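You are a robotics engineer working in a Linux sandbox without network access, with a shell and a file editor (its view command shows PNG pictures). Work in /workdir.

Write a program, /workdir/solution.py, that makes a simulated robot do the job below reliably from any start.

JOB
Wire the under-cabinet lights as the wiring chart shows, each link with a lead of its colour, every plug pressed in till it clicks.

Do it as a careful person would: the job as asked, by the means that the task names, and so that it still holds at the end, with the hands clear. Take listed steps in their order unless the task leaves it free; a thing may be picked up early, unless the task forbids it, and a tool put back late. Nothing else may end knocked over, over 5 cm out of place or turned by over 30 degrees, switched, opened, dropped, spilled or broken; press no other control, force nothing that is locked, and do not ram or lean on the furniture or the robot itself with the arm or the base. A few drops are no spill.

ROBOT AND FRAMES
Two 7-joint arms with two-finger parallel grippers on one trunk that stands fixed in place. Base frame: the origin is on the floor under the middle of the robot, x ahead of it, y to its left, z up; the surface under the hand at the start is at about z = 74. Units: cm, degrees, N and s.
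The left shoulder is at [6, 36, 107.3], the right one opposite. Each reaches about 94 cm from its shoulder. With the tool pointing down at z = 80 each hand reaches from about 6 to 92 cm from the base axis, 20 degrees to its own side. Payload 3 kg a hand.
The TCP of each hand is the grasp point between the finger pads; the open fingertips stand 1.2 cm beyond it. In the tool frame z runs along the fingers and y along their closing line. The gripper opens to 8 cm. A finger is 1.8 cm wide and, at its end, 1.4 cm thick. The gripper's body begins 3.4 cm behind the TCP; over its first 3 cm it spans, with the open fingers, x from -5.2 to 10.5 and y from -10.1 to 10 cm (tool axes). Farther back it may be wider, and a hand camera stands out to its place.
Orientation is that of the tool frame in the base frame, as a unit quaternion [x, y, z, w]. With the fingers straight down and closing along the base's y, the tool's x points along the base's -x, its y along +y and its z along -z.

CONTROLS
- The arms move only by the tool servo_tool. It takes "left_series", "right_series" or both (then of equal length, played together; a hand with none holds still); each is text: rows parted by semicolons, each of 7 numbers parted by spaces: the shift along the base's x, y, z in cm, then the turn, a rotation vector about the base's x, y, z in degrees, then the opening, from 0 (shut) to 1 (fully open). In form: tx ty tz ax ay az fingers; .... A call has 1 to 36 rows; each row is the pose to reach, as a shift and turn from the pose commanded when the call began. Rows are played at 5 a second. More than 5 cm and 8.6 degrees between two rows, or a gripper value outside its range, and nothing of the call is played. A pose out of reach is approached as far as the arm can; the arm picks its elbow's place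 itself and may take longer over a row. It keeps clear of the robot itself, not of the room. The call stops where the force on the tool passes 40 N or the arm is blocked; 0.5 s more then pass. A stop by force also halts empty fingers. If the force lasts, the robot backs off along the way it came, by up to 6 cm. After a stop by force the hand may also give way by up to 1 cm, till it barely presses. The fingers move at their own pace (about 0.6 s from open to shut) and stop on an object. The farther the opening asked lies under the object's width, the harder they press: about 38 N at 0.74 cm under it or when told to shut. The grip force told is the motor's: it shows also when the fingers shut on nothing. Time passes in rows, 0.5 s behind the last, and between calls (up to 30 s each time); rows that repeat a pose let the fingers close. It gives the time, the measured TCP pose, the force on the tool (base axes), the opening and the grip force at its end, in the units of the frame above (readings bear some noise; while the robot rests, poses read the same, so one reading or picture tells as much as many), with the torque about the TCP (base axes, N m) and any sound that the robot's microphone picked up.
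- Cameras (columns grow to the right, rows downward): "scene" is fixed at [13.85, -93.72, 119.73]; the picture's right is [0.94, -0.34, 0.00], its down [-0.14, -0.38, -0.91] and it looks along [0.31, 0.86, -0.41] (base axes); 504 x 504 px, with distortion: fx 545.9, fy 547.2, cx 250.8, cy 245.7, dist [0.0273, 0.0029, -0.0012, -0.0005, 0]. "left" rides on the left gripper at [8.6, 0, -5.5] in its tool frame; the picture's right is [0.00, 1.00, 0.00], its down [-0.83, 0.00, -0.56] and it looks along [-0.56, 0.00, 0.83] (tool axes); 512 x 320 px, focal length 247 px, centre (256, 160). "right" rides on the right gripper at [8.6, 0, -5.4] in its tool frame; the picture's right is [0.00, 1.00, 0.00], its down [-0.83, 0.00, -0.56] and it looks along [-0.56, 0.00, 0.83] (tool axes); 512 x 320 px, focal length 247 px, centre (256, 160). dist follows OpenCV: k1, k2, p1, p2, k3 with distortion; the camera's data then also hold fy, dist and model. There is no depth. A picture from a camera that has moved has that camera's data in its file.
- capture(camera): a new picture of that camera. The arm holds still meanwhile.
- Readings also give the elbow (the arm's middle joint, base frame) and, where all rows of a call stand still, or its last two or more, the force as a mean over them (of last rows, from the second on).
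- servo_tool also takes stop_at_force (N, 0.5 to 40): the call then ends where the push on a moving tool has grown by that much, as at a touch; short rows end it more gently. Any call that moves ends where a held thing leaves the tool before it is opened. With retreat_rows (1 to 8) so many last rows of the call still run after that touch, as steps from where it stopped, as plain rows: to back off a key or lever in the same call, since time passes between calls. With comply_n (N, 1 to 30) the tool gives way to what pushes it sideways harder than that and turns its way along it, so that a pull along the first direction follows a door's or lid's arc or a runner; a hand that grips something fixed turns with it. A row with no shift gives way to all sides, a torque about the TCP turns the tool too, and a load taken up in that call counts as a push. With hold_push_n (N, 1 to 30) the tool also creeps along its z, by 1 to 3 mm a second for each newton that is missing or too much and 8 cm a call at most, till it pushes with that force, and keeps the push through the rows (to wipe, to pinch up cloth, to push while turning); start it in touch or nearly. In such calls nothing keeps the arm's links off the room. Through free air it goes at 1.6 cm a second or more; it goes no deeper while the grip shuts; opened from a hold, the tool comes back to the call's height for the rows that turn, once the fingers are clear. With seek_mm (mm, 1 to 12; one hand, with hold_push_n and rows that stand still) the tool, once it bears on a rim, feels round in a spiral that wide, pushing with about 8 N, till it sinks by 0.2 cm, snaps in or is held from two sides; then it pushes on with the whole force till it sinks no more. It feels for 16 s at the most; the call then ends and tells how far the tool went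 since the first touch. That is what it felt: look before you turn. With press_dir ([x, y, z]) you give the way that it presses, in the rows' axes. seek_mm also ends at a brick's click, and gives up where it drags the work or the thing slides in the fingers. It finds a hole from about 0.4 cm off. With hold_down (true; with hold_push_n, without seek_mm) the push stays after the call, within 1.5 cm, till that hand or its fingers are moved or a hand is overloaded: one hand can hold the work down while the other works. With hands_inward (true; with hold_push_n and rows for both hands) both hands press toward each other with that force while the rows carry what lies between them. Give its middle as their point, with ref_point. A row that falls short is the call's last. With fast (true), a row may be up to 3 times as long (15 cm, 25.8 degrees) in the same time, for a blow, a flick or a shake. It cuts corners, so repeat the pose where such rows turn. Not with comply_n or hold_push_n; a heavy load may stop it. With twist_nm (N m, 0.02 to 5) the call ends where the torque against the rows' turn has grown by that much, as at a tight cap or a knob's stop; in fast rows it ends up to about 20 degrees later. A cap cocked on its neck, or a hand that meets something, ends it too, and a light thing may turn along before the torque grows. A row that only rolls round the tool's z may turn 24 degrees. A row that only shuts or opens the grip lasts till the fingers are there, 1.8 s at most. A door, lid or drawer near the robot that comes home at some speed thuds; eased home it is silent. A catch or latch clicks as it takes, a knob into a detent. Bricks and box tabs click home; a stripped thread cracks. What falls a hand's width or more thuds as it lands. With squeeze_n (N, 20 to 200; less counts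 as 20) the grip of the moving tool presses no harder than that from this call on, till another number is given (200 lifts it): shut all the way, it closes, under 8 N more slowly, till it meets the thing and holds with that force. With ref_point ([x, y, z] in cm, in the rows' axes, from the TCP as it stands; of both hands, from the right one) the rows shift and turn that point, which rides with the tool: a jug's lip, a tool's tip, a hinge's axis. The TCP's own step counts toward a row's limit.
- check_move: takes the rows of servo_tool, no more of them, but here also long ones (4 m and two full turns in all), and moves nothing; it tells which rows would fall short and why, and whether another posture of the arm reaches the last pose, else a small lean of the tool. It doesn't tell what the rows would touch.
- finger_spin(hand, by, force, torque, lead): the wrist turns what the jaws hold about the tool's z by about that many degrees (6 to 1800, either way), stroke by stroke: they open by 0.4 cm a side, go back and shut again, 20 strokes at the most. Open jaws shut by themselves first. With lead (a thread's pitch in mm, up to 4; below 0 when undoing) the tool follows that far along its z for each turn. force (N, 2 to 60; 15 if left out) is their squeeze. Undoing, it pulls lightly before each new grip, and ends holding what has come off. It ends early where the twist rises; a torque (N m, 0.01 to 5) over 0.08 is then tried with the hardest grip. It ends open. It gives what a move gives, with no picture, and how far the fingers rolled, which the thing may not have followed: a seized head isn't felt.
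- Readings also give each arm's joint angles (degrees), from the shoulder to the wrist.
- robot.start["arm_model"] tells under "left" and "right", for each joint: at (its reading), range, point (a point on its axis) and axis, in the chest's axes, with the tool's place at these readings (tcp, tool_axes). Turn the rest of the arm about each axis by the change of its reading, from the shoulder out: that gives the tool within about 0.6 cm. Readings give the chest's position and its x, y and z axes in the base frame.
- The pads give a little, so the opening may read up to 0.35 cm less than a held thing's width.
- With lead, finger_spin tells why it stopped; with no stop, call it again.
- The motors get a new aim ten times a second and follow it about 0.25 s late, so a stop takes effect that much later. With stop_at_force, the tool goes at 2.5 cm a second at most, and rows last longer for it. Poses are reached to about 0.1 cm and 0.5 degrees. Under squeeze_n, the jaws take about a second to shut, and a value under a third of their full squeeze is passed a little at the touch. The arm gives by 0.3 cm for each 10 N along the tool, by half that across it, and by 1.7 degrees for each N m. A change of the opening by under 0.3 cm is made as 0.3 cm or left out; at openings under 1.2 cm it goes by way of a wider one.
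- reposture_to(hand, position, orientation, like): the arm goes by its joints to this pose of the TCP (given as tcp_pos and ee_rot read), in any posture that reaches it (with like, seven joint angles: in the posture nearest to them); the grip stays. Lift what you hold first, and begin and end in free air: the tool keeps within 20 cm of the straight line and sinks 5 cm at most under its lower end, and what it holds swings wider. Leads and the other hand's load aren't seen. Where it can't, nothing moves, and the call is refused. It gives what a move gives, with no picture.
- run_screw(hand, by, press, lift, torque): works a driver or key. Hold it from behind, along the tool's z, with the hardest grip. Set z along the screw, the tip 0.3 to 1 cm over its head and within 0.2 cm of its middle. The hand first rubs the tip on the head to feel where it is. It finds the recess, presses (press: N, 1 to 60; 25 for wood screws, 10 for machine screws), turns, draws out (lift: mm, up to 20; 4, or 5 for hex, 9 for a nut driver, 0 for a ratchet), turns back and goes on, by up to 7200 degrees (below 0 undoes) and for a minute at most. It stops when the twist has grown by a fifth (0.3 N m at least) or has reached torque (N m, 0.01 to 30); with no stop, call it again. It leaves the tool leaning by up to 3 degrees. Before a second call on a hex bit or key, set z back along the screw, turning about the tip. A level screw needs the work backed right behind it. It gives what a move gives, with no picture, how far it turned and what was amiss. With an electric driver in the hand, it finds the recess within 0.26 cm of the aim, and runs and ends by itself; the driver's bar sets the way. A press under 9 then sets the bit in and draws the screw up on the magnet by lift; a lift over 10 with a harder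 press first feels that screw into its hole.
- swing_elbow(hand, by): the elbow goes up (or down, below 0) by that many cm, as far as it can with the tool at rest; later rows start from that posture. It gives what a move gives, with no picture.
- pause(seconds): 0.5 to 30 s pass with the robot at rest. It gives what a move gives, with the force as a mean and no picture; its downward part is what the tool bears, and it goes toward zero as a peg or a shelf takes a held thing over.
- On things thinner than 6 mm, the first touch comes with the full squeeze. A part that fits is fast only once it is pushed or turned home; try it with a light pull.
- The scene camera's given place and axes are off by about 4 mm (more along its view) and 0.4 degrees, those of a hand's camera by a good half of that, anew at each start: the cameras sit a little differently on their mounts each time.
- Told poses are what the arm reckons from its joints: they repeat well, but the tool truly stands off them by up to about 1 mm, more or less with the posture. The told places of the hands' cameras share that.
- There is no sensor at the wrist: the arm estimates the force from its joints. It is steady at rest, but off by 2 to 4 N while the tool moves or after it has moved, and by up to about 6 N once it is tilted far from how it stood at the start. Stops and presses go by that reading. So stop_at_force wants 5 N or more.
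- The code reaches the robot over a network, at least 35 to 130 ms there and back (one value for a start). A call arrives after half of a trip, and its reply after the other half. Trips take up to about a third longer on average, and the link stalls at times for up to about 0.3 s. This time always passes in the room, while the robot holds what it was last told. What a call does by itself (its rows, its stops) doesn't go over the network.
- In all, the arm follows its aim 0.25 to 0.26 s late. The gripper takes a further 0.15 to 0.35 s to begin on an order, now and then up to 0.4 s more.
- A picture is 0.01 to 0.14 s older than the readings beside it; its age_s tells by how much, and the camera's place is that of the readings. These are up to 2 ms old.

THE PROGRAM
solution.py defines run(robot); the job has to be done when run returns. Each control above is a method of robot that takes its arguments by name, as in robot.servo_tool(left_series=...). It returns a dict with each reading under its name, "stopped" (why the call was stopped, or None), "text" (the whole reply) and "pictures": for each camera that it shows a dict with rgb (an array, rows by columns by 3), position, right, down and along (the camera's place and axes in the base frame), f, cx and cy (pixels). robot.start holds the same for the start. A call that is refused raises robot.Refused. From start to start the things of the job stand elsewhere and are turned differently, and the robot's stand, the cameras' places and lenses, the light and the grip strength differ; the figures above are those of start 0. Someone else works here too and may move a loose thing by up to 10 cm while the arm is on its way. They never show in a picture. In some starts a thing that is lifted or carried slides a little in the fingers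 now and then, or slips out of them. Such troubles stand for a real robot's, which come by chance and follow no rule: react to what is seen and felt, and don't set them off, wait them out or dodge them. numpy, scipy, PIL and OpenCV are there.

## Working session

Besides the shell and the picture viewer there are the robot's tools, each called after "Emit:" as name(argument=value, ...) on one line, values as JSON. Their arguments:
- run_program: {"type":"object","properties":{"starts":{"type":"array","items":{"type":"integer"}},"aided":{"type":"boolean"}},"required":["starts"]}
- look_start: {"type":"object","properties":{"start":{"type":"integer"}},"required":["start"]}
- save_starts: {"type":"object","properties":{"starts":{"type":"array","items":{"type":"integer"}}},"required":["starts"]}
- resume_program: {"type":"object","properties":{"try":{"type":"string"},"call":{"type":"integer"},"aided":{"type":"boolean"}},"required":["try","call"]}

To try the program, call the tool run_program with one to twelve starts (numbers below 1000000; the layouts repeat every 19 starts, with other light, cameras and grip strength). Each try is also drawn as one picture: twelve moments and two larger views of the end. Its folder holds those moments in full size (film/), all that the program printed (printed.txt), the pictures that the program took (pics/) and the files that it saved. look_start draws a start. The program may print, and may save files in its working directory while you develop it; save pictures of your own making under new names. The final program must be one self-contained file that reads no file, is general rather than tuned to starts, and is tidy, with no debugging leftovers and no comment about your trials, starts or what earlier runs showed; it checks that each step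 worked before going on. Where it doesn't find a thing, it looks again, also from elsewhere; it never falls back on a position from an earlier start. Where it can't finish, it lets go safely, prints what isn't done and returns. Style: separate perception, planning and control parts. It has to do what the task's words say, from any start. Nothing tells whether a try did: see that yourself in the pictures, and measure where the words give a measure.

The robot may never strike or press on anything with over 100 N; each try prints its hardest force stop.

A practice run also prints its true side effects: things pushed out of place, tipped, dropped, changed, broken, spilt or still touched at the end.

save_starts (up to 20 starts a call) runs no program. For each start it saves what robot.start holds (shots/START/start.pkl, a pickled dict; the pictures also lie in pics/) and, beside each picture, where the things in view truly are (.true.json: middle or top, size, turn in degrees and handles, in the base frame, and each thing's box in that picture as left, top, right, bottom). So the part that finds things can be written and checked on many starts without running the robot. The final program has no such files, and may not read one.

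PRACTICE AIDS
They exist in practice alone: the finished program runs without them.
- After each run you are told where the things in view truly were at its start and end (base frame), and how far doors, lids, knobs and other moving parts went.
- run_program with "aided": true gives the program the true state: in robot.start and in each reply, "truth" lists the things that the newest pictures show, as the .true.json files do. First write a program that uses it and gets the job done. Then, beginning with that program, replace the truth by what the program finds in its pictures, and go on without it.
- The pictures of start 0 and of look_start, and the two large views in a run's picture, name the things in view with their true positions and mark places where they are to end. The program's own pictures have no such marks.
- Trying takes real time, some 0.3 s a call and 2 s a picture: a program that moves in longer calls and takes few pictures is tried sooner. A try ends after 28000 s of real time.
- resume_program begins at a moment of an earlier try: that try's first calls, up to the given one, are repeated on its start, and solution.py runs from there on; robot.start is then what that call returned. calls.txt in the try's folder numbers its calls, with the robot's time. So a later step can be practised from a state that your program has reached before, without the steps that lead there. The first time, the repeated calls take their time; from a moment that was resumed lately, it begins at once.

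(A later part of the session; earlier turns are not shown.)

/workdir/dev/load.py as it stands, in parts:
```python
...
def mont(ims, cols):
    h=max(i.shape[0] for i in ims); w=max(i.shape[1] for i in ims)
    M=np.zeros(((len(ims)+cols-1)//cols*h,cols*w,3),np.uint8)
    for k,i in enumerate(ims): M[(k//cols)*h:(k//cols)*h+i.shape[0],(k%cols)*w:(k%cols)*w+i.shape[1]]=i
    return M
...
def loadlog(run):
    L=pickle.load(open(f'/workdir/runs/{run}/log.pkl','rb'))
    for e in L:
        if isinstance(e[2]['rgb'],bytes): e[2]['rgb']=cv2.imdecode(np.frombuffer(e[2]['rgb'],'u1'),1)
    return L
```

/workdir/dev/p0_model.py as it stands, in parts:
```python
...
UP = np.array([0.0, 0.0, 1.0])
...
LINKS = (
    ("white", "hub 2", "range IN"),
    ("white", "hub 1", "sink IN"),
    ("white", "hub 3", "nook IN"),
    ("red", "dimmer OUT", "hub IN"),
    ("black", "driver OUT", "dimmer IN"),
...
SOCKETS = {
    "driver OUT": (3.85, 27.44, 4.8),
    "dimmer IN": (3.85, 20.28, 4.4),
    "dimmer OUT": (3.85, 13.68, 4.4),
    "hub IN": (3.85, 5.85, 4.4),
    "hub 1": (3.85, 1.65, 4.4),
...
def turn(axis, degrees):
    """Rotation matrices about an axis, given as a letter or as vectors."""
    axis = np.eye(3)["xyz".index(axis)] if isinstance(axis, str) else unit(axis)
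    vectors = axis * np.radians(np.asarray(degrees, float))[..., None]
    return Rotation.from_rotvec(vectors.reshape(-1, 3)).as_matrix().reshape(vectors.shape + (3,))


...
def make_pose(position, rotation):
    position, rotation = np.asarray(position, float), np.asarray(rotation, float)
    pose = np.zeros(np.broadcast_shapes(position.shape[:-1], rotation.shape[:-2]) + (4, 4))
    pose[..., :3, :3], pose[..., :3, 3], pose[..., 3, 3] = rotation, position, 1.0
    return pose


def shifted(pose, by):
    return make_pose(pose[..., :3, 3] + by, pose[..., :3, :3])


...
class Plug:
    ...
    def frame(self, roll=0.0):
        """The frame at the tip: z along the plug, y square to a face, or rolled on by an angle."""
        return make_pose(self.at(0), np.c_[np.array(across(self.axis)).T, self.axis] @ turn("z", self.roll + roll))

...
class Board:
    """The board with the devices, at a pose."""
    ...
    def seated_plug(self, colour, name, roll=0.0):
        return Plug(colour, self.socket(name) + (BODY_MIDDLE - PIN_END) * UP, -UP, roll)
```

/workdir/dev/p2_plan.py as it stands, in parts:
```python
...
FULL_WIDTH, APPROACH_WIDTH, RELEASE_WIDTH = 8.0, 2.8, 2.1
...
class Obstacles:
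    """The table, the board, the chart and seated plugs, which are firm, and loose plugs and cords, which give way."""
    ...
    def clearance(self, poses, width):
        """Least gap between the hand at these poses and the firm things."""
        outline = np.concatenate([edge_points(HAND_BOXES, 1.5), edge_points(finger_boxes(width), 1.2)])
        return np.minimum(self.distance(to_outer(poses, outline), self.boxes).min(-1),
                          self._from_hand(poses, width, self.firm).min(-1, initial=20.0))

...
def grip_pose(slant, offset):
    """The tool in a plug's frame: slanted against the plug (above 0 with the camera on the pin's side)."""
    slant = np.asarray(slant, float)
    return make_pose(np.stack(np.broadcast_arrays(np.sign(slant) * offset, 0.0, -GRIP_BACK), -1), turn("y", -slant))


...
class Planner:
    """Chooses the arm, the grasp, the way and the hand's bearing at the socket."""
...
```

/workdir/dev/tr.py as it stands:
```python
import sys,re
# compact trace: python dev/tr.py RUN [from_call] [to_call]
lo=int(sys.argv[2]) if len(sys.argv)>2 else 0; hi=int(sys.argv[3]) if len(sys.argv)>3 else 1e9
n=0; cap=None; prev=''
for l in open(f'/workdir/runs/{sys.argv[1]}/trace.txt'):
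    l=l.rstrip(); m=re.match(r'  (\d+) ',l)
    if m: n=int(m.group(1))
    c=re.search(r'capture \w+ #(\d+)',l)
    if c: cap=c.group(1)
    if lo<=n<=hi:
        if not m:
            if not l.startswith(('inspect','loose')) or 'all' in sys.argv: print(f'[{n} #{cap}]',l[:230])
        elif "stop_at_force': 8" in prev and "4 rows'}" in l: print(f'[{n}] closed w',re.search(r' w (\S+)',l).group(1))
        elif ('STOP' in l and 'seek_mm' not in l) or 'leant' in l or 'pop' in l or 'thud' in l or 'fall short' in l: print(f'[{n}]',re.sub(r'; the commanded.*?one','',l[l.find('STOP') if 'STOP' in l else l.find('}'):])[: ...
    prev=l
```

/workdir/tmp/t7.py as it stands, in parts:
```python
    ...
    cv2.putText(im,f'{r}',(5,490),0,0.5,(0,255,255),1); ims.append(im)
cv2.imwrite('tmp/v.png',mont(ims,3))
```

```bash
cd /workdir && f() { python dev/tr.py "$@" | grep -v "\] hover" | cut -c1-250; }; f 010_start29 42 70; f 010_start29 310 420;  echo; f 010_start22 440 490; echo; f 010_start25 108 140; f 010_start25 384 440; grep -h "^loose" runs/010_start25/trace.txt | sed -n '1p;4p' | cut -c1-500
```

```text
[43 #11] seek 0.0 [ 0.06 -0.16 -2.72] radial -0.07 True
[46 #11] ===== ('white', 'hub 2', 'range IN') False
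[56 #15] free [([-7.8, 3.8, 0.7], [0.91, 0.42, -0.01], 0, 0.98), ([-3.1, 1.5, 2.2], [0.79, 0.48, 0.39], -39, 0.75), ([-5.9, -0.2, 0.8], [-0.88, -0.45, -0.16], -2, 0.71), ([2.1, 5.8, 4.5], [-0.53, 0.14, 0.83], 33, 0.57), ([1.4, -2.6, 11.0],
[56 #15] truth white barrel plug [61.9, 2.5, 76.2] yaw 106.0 tilt 73 | err [-0.02 -0.12  0.1 ] mine az 31 tilt 113
[56 #15] SETBACK no tethered plug
[57 #16] ===== ('white', 'hub 2', 'range IN') True
[68 #20] free [([-7.8, 3.9, 0.7], [0.91, 0.42, 0.03], 0, 0.98), ([-5.9, -0.2, 0.7], [-0.89, -0.44, -0.15], -3, 0.69), ([-3.1, 1.4, 2.2], [-0.81, -0.49, -0.32], 39, 0.8), ([2.1, 5.9, 4.5], [-0.51, 0.14, 0.85], 32, 0.49), ([0.8, -2.5, 11.3],
[68 #20] truth white barrel plug [61.9, 2.5, 76.2] yaw 106.0 tilt 73 | err [ 0.12 -0.04  0.17] mine az -149 tilt 71
[68 #20] SETBACK no tethered plug
[69 #21] ===== ('white', 'hub 2', 'range IN') True
[310 #84] seek 0.0 [-0.03  0.07 -2.19] radial -0.04 False
[311 #84] rock -5.0 False
[312 #84] rock -10.0 False
[313 #84] rock -15.0 False
[314 #84] rock 5.0 True
[317 #84] ===== ('black', 'driver OUT', 'dimmer IN') False
[322 #84] transfer right 4.46 slant 46 offset 0.93 droll 0 grasp z [ 0.62  0.32 -0.72] end z [ 0.55  0.46 -0.69] 26
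[324 #85] truth black barrel plug [58.5, 12.8, 75.0] yaw 48.0 tilt 75 | err [-9.99 19.5  -0.17] mine az 28 tilt 90
[324 #85] SETBACK the plug is no longer where it was
[325 #86] ===== ('black', 'driver OUT', 'dimmer IN') True
[360 #96] free [([-6.5, 11.7, 0.8], [-0.72, 0.6, -0.36], 45, 0.85), ([-2.0, 14.2, 1.0], [-0.6, 0.48, -0.64], 48, 0.73)]
[371 #100] free [([-6.5, 11.8, 1.0], [-0.71, 0.65, -0.28], -11, 0.95), ([-2.1, 14.2, 1.3], [-0.7, 0.52, -0.5], -11, 0.91)]
[374 #100] transfer left 3.11 slant -72 offset -0.9 droll 180 grasp z [ 0.1   0.15 -0.98] end z [ 0.82  0.48 -0.31] 28
[376 #101] truth black barrel plug [58.5, 12.8, 75.0] yaw 48.0 tilt 75 | err [ 0.2  -0.12  0.19] mine az 137 tilt 72
[379] closed w 1.19
[382 #102] seek 0.0 [-0.15  0.11 -2.8 ] radial -0.08 True
[385 #102] ===== ('black', 'driver OUT', 'dimmer IN') True
[395 #106] free [([10.1, 15.3, 2.5], [-0.73, 0.32, 0.6], 13, 0.51)]
[406 #110] free [([3.2, 10.6, 4.3], [-0.71, 0.68, 0.19], -9, 0.67), ([3.5, 22.6, 1.9], [0.35, -0.17, -0.92], -24, 0.6)]
[406 #110] SETBACK no tethered plug
[407 #111] ===== ('black', 'driver OUT', 'dimmer IN') True
[418 #115] free [([10.5, 14.9, 2.1], [-0.71, 0.37, 0.61], 21, 0.48), ([2.9, 10.3, 3.9], [0.22, 0.4, -0.89], 93, 0.51), ([3.0, 22.6, 2.4], [-0.7, 0.17, 0.69], 25, 0.54)]

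[440 #104] truth white barrel plug [68.9, -14.2, 79.2] yaw 91.0 tilt 0 | err [-12.23  -4.44  -4.5 ] mine az 31 tilt 90
[443] closed w 1.25
[447 #105] seek 0.0 [-0.11 -0.12 -2.87] radial 0.13 True
[450 #105] ===== ('blue', 'corner IN', 'range OUT') False
[460 #109] free [([-1.6, -37.4, 0.8], [-0.46, 0.88, 0.09], -11, 0.9)]
[460 #109] truth white barrel plug [68.9, -14.2, 79.2] yaw 91.0 tilt 0 | err [ -5.31 -22.3   -4.41] mine az 117 tilt 95
[460 #109] SETBACK no tethered plug
[461 #110] ===== ('blue', 'corner IN', 'range OUT') True
[472 #114] free [([-1.6, -37.4, 0.8], [-0.44, 0.89, 0.08], -11, 0.88)]
[472 #114] truth white barrel plug [68.9, -14.2, 79.2] yaw 91.0 tilt 0 | err [ -5.28 -22.28  -4.39] mine az 116 tilt 95
[472 #114] SETBACK no tethered plug
[473 #115] ===== ('blue', 'corner IN', 'range OUT') True
[484 #119] free [([-1.6, -37.4, 0.7], [-0.45, 0.89, 0.08], -12, 0.9)]
[484 #119] truth white barrel plug [68.9, -14.2, 79.2] yaw 91.0 tilt 0 | err [ -5.32 -22.33  -4.48] mine az 117 tilt 95
[484 #119] SETBACK no tethered plug
[485 #120] ===== ('blue', 'corner IN', 'range OUT') True

[108 #29] truth white barrel plug [48.2, 4.1, 75.6] yaw 88.0 tilt 50 | err [-0.05  0.03  0.24] mine az 139 tilt 50
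[111] closed w 0.0
[114 #29] SETBACK the fingers missed the plug
[115 #30] ===== ('white', 'hub 2', 'range IN') True
[125 #34] free [([-2.6, -5.1, 1.3], [-0.55, 0.74, -0.4], 8, 0.99), ([-5.2, 9.2, 0.8], [0.99, -0.13, 0.04], -6, 0.99), ([-4.7, 13.7, 0.8], [0.98, -0.17, 0.06], -7, 0.96), ([2.8, -2.6, 8.6], [-0.66, -0.01, 0.75], 11, 0.48), ([8.7, -10.8, 10.1
[125 #34] truth white barrel plug [47.5, 5.9, 75.2] yaw 115.0 tilt 66 | err [-0.02 -0.04  0.25] mine az 126 tilt 67
[125 #34] SETBACK no tethered plug
[126 #35] ===== ('white', 'hub 2', 'range IN') True
[137 #39] free [([-2.5, -5.1, 1.3], [-0.54, 0.74, -0.4], 8, 0.99), ([-5.2, 9.2, 0.8], [0.99, -0.13, 0.04], -4, 0.99), ([-4.7, 13.6, 0.8], [0.99, -0.16, 0.06], -7, 0.95), ([-17.3, 11.0, 0.8], [-0.9, 0.23, 0.38], 69, 0.48)]
[137 #39] truth white barrel plug [47.5, 5.9, 75.2] yaw 115.0 tilt 66 | err [-0.01 -0.03  0.25] mine az 126 tilt 67
[137 #39] SETBACK no tethered plug
[138 #40] ===== ('white', 'hub 1', 'sink IN') False
[385] closed w 1.24
[388 #100] seek 0.0 [-0.1  -0.03 -2.94] radial 0.12 True
[391 #100] ===== ('black', 'driver OUT', 'dimmer IN') False
[393] } right hand would fall short: row 4, 5, 6, 7, 8, 9, 10, 11, 12 (row 4: the arm would meet the other arm; short by 6.7 cm and 0.0 degrees; another posture of the arm reac
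[393 #100] SETBACK no way is found to bring the plug to its socket
[394 #101] ===== ('black', 'driver OUT', 'dimmer IN') True
[412] } right hand would fall short: row 4, 5, 6, 7, 8, 9, 10, 11, 12 (row 4: the arm would meet the other arm; short by 6.9 cm and 0.0 degrees; another posture of the arm reac
[412 #105] SETBACK no way is found to bring the plug to its socket
[413 #106] ===== ('black', 'driver OUT', 'dimmer IN') True
loose [('white', [39.7, -21.8], 0.99), ('white', [42.1, -25.6], 0.98), ('white', [47.5, 5.4], 0.97), ('white', [47.5, 9.8], 0.97), ('white', [45.0, 20.5], 0.95), ('white', [45.2, 25.0], 0.95), ('red', [46.6, 34.3], 0.99), ('red', [46.3, 38.9], 0.98), ('black', [36.2, 39.7], 0.95), ('black', [34.5, 43.7], 0.93), ('blue', [41.1, -8.1], 0.9), ('blue', [16.2, 50.9], 0.86), ('blue', [43.0, -4.0], 0.85), ('blue', [16.4, 60.9], 0.79), ('blue', [16.3, 55.6], 0.78)]
loose [('white', [47.2, 6.9], 0.97), ('black', [36.2, 39.7], 0.94), ('black', [34.8, 43.7], 0.93), ('blue', [41.2, -8.1], 0.98), ('blue', [43.0, -3.9], 0.98), ('blue', [16.6, 51.3], 0.91), ('blue', [16.7, 56.5], 0.78), ('blue', [16.8, 63.4], 0.76)]
```

```bash
cd /workdir && cat > tmp/t9.py <<'E'
exec(open('/workdir/dev/load.py').read())
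pl=Planner({}); b=Board(0,0,74,0)
seated={}
for col,a,c in LINKS:
    seated[a]=b.seated_plug(col,a)
    for s,others in ((a,[v for k,v in seated.items() if k!=a]),(c,list(seated.values()))):
        ob=Obstacles(b,others); print(s)
        for sl in (22,28,34,40,50,-34,-50,-60,-72):
            if s==a and sl not in (40,50,-60): continue
            if s==c and SOCKETS[c][0]<5 and sl not in(40,50,-60): continue
            rolls=np.arange(0,360,10.); fr=b.seated_plug(col,s).frame()@make_pose(np.zeros(3),turn('z',rolls))
            fr=shifted(fr,0*UP); home=fr@grip_pose(sl,0.9); cl=ob.clearance(home,RELEASE_WIDTH)
            az=np.degrees(np.arctan2(-home[:,1,2],-home[:,0,2]))%360; o=np.argsort(az.round()%360)
            print('  %4d '%sl+''.join(' ' if x<0.2 else str(min(9,int(x*5))) for x in cl[o])+'|')
    seated[c]=b.seated_plug(col,c)
print('       back     left     front    right')
E
python tmp/t9.py
```

```text
hub 2
    40        112  33333333333332   1      |
    50             3333333333333           |
   -60 3333332      33333333333223333322222|
range IN
    22           33333123333 233331        |
    28           23331  3333 13333         |
    34            3     2321 11111         |
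    40                                     |
    50                                     |
   -34 333        333 1 3331 13333       33|
   -50                        3331         |
   -60                        3            |
   -72                                     |
hub 1
    40        1    3333332                 |
    50             33333331                |
   -60    22233332223333331                |
sink IN
    22          133333 33333   1331        |
    28           33111 23332   133         |
    34           13     2321    31         |
    40            1             2          |
    50                                     |
   -34 333       33332  3332223333       33|
   -50           13322        1            |
   -60                                     |
   -72                                     |
hub 3
    40                   2333333    1      |
    50                  13333333           |
   -60                  1333333222222      |
nook IN
    40        3    1   1333333333          |
    50                 133333333           |
   -60                 23333331            |
dimmer OUT
    40        1   11       11333    33     |
    50             21      1  33           |
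   -60    1122      21111111             1 |
hub IN
    40        1    31  333                 |
    50                 3331                |
   -60                 3331                |
driver OUT
    40     1333332233333333333331   2      |
    50       21    3333333333333           |
   -60 3333331      333333333 211111132 333|
dimmer IN
    40        1        1        1   1      |
    50                 1                   |
   -60 111             111111           111|
corner IN
    40             333333333333333333331   |
    50             2333333333333  2        |
   -60              11333333331   1        |
range OUT
    22      21  133333333333333333322  2333|
    28           13333223333133333322   233|
    34            1113123333 23333331    33|
    40               3       13333331     3|
    50                        2333332      |
   -34 33333      3331111333 23333331    33|
   -50                        3333321      |
   -60                        333331       |
   -72                        11           |
       back     left     front    right
```

```bash
cd /workdir && python - <<'E'
exec(open('/workdir/dev/load.py').read())
ims=[]
for r,i in (('29',13),('29',15),('29',34),('29',36),('22',107),('22',109),('29',108),('29',110),('22',12),('22',13),('22',14),('22',15)):
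    L=loadlog('010_start'+r); im=np.ascontiguousarray(L[i][2]['rgb'][::-1,::-1,::-1])[:320]; cv2.putText(im,f'{r} #{i}',(4,310),0,0.5,(0,255,255),1); ims.append(cv2.resize(im,(384,240),interpolation=cv2.INTER_AREA))
cv2.imwrite('tmp/v.png',mont(ims,4))
E
```

```text
(no output)
```

View /workdir/tmp/v.png

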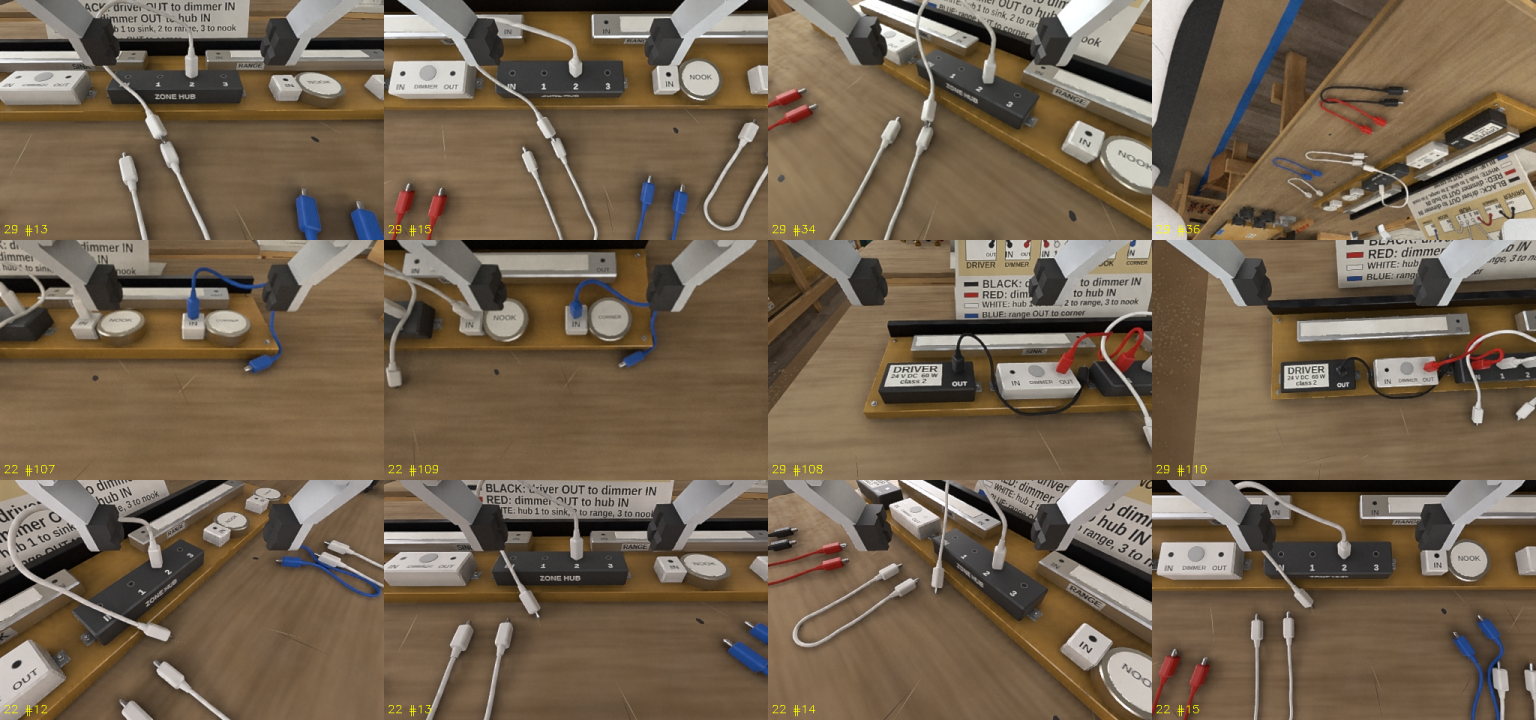

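```bash
cd /workdir && ls && ls dev tmp && wc -l dev/*.py && cat dev/p0_model.py
```

```text
dev
pics
runs
shots
solution.py
start0
tmp
dev:
base0.py
build.py
hook.py
load.py
old
p0_model.py
p1_percept.py
p2_plan.py
p3_control.py
p4_job.py
rec.py
st.py
tr.py
vu.py
vv.py

tmp:
ch.py
ch2.py
col.py
fake.py
hc0.png
hc1.png
hc2.png
m.py
m2.py
ortho.py
sc0.png
sc1.png
sc2.png
sc3.png
sv.py
t1.py
t2.py
t3.py
t4.py
t5.py
t6.py
t7.py
t8.py
t9.py
tri.py
v.png
v1.png
   56 dev/base0.py
    6 dev/build.py
   16 dev/hook.py
   27 dev/load.py
  238 dev/p0_model.py
  339 dev/p1_percept.py
  344 dev/p2_plan.py
   94 dev/p3_control.py
  351 dev/p4_job.py
   29 dev/rec.py
   30 dev/st.py
   15 dev/tr.py
   23 dev/vu.py
    8 dev/vv.py
 1576 total
"""Wire the under-cabinet lights: six leads, each plugged into the two sockets that the chart names.

Parts: the model of the things, perception, planning, control, and the job that ties them together.
Lengths are in cm, angles in degrees, and poses are 4 x 4 matrices in the base frame.
"""
import itertools
import re
from dataclasses import dataclass

import cv2
import numpy as np
from scipy import ndimage
from scipy.optimize import least_squares
from scipy.spatial.transform import Rotation

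# ======================================================================================================
# Model: the chart, the board, a lead and the hand
# ======================================================================================================

HANDS = ("left", "right")
SIDE = {"left": 1.0, "right": -1.0}
TABLE_Z = 74.0
UP = np.array([0.0, 0.0, 1.0])

# The chart's links. The first socket of each is in the front row; the crowded hub is served first.
LINKS = (
    ("white", "hub 2", "range IN"),
    ("white", "hub 1", "sink IN"),
    ("white", "hub 3", "nook IN"),
    ("red", "dimmer OUT", "hub IN"),
    ("black", "driver OUT", "dimmer IN"),
    ("blue", "corner IN", "range OUT"),
)
COLOURS = ("white", "red", "black", "blue")

# Board frame: origin on the table under the middle of the front edge, x to the back, y to the left.
SOCKETS = {
    "driver OUT": (3.85, 27.44, 4.8),
    "dimmer IN": (3.85, 20.28, 4.4),
    "dimmer OUT": (3.85, 13.68, 4.4),
    "hub IN": (3.85, 5.85, 4.4),
    "hub 1": (3.85, 1.65, 4.4),
    "hub 2": (3.85, -2.52, 4.4),
    "hub 3": (3.85, -6.70, 4.4),
    "nook IN": (3.85, -15.18, 3.8),
    "corner IN": (3.85, -29.12, 3.8),
    "sink IN": (11.85, 6.96, 3.8),
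    "range IN": (11.85, -6.94, 3.8),
    "range OUT": (11.85, -32.88, 3.8),
}
PLAIN_SOCKETS = ("dimmer IN", "dimmer OUT", "nook IN", "corner IN", "sink IN", "range IN", "range OUT")

# Boxes (x from, x to, y from, y to, top) with their shade.
PLATE = (0.0, 16.6, -40.0, 40.0, 1.6)
DEVICES = (
    ((1.05, 5.75, 25.5, 29.9, 4.8), "dark"),
    ((1.05, 5.75, 29.9, 37.2, 4.8), "mixed"),
    ((1.05, 5.55, 12.05, 21.8, 4.4), "light"),
    ((1.05, 5.55, -8.8, 8.0, 4.4), "dark"),
    ((1.6, 5.1, -16.6, -13.8, 3.8), "light"),
    ((0.7, 6.3, -22.5, -16.9, 3.8), "light"),
    ((1.6, 5.1, -30.5, -27.8, 3.8), "light"),
    ((0.7, 6.3, -36.4, -30.8, 3.8), "light"),
    ((9.5, 13.1, 5.2, 34.7, 3.8), "light"),
    ((9.5, 13.1, -34.7, -5.2, 3.8), "light"),
    ((15.1, 16.7, -40.0, 40.0, 4.5), "dark"),
)
KNOB = (2.7, 5.1, 15.7, 18.2, 4.9)
CHART_FOOT, CHART_LEAN, CHART_TOP, CHART_HALF_WIDTH = 17.5, 31.0, 27.5, 32.0

# A plug, measured back from its tip, and its cord.
PIN_END, BODY_END, RELIEF_END = 1.0, 3.6, 4.8
BODY_MIDDLE = (PIN_END + BODY_END) / 2
BODY_HALF, CORD_RADIUS, CORD_LENGTH, PLUG_SPACING = 0.65, 0.23, 25.0, 4.5

# Boxes of the hand in the tool frame (lower corner, upper corner).
HAND_BOXES = (
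    ((-2.5, -10.1, -5.5), (2.5, 10.1, -3.4)),
    ((-3.2, -10.1, -12.6), (3.2, 10.1, -5.5)),
    ((-5.25, -1.7, -8.2), (-2.0, 1.7, -4.6)),
    ((7.6, -1.2, -7.4), (10.5, 1.2, -4.9)),
    ((3.2, -0.5, -10.0), (8.4, 0.5, -7.2)),
)


def finger_boxes(width):
    """Boxes of both fingers in the tool frame at this opening."""
    half = width / 2
    one = (((-0.9, half, -1.0), (0.9, half + 1.45, 1.2)), ((-1.05, half + 0.3, -3.4), (1.05, half + 2.6, -1.0)))
    other = tuple(((a[0], -b[1], a[2]), (b[0], -a[1], b[2])) for a, b in one)
    return one + other


# ======================================================================================================
# Geometry
# ======================================================================================================

def unit(v):
    v = np.asarray(v, float)
    return v / np.maximum(np.linalg.norm(v, axis=-1, keepdims=True), 1e-9)


def turn(axis, degrees):
    """Rotation matrices about an axis, given as a letter or as vectors."""
    axis = np.eye(3)["xyz".index(axis)] if isinstance(axis, str) else unit(axis)
    vectors = axis * np.radians(np.asarray(degrees, float))[..., None]
    return Rotation.from_rotvec(vectors.reshape(-1, 3)).as_matrix().reshape(vectors.shape + (3,))


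def rotation_vector(matrices):
    """Rotation vectors, in degrees."""
    vectors = Rotation.from_matrix(matrices.reshape(-1, 3, 3)).as_rotvec(degrees=True)
    return vectors.reshape(matrices.shape[:-1])


def transposed(matrices):
    return np.swapaxes(matrices, -1, -2)


def make_pose(position, rotation):
    position, rotation = np.asarray(position, float), np.asarray(rotation, float)
    pose = np.zeros(np.broadcast_shapes(position.shape[:-1], rotation.shape[:-2]) + (4, 4))
    pose[..., :3, :3], pose[..., :3, 3], pose[..., 3, 3] = rotation, position, 1.0
    return pose


def shifted(pose, by):
    return make_pose(pose[..., :3, 3] + by, pose[..., :3, :3])


def to_outer(pose, points):
    """Points given in the frame of a pose, in the frame that the pose is given in."""
    return np.asarray(points, float) @ transposed(pose[..., :3, :3]) + pose[..., None, :3, 3]


def to_inner(pose, points):
    return (np.asarray(points, float) - pose[..., None, :3, 3]) @ pose[..., :3, :3]


def pose_gap(a, b):
    """Distance and angle between poses."""
    cosine = ((a[..., :3, :3] * b[..., :3, :3]).sum((-1, -2)) - 1) / 2
    return np.linalg.norm(a[..., :3, 3] - b[..., :3, 3], axis=-1), np.degrees(np.arccos(np.clip(cosine, -1, 1)))


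def blend(a, b, share):
    """The pose at a share of the straight way from a to b."""
    vector = rotation_vector(b[..., :3, :3] @ transposed(a[..., :3, :3]))
    rotation = turn(vector, np.linalg.norm(vector, axis=-1) * share) @ a[..., :3, :3]
    return make_pose(a[..., :3, 3] * (1 - share) + b[..., :3, 3] * share, rotation)


def subdivide(poses, step, angle):
    """Poses along a path (first axis), without its start, at most a step and an angle apart."""
    fine = []
    for a, b in zip(poses[:-1], poses[1:]):
        distance, rotation = pose_gap(a, b)
        count = int(max(1, np.ceil(max(np.max(distance) / step, np.max(rotation) / angle))))
        fine += [blend(a, b, (k + 1) / count) for k in range(count)]
    return fine


def box_corners(low, high):
    return np.array(list(itertools.product(*zip(low, high))), float)


def box_distance(points, low, high):
    """Signed distance of points from a box."""
    gap = np.maximum(np.asarray(low, points.dtype) - points, points - np.asarray(high, points.dtype))
    return np.sqrt((np.maximum(gap, 0) ** 2).sum(-1)) + np.minimum(gap.max(-1), 0)


def standing_box(box):
    """Lower and upper corner of a box that stands on the table."""
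    return (box[0], box[2], 0.0), (box[1], box[3], box[4])


def across(axis):
    """Two directions square to an axis; the second is level."""
    level = unit(np.cross(UP, axis) + [0.0, 1e-6, 0.0])
    return np.cross(level, axis), level


DOWN = np.diag([-1.0, 1.0, -1.0])


@dataclass(eq=False)
class Plug:
    """A plug: the middle of its body, the direction to its tip, and how far it is rolled from level."""
    colour: str
    centre: np.ndarray
    axis: np.ndarray
    roll: float = 0.0
    score: float = 1.0

    def frame(self, roll=0.0):
        """The frame at the tip: z along the plug, y square to a face, or rolled on by an angle."""
        return make_pose(self.at(0), np.c_[np.array(across(self.axis)).T, self.axis] @ turn("z", self.roll + roll))

    def with_pose(self, centre, axis, roll):
        """This plug moved a little, and rolled on by an angle."""
        face, (steep, level) = self.frame(roll)[:3, 1], across(axis)
        return Plug(self.colour, centre, axis, np.degrees(np.arctan2(-face @ steep, face @ level)), self.score)

    def facing(self, point):
        """This plug, with the face that looks most nearly at a point as its frame's y."""
        x, y, _ = to_inner(self.frame(), [point])[0]
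        return self.with_pose(self.centre, self.axis, 90 * np.round(np.degrees(np.arctan2(-x, y)) / 90))

    def gap(self, other):
        return np.linalg.norm(self.centre - other.centre)

    def at(self, back):
        """Points on the axis, measured back from the tip."""
        return self.centre + np.multiply.outer(BODY_MIDDLE - np.asarray(back, float), self.axis)

    @property
    def lying(self):
        return abs(self.axis[2]) < 0.14 and self.centre[2] < TABLE_Z + BODY_HALF + 0.35


class Board:
    """The board with the devices, at a pose."""

    def __init__(self, x, y, z, yaw):
        self.place = np.array([x, y, z, yaw], float)
        self.pose = make_pose([x, y, z], turn("z", yaw))

    def point(self, local):
        return to_outer(self.pose, [local])[0]

    def socket(self, name):
        return self.point(SOCKETS[name])

    def seated_plug(self, colour, name, roll=0.0):
        return Plug(colour, self.socket(name) + (BODY_MIDDLE - PIN_END) * UP, -UP, roll)
```

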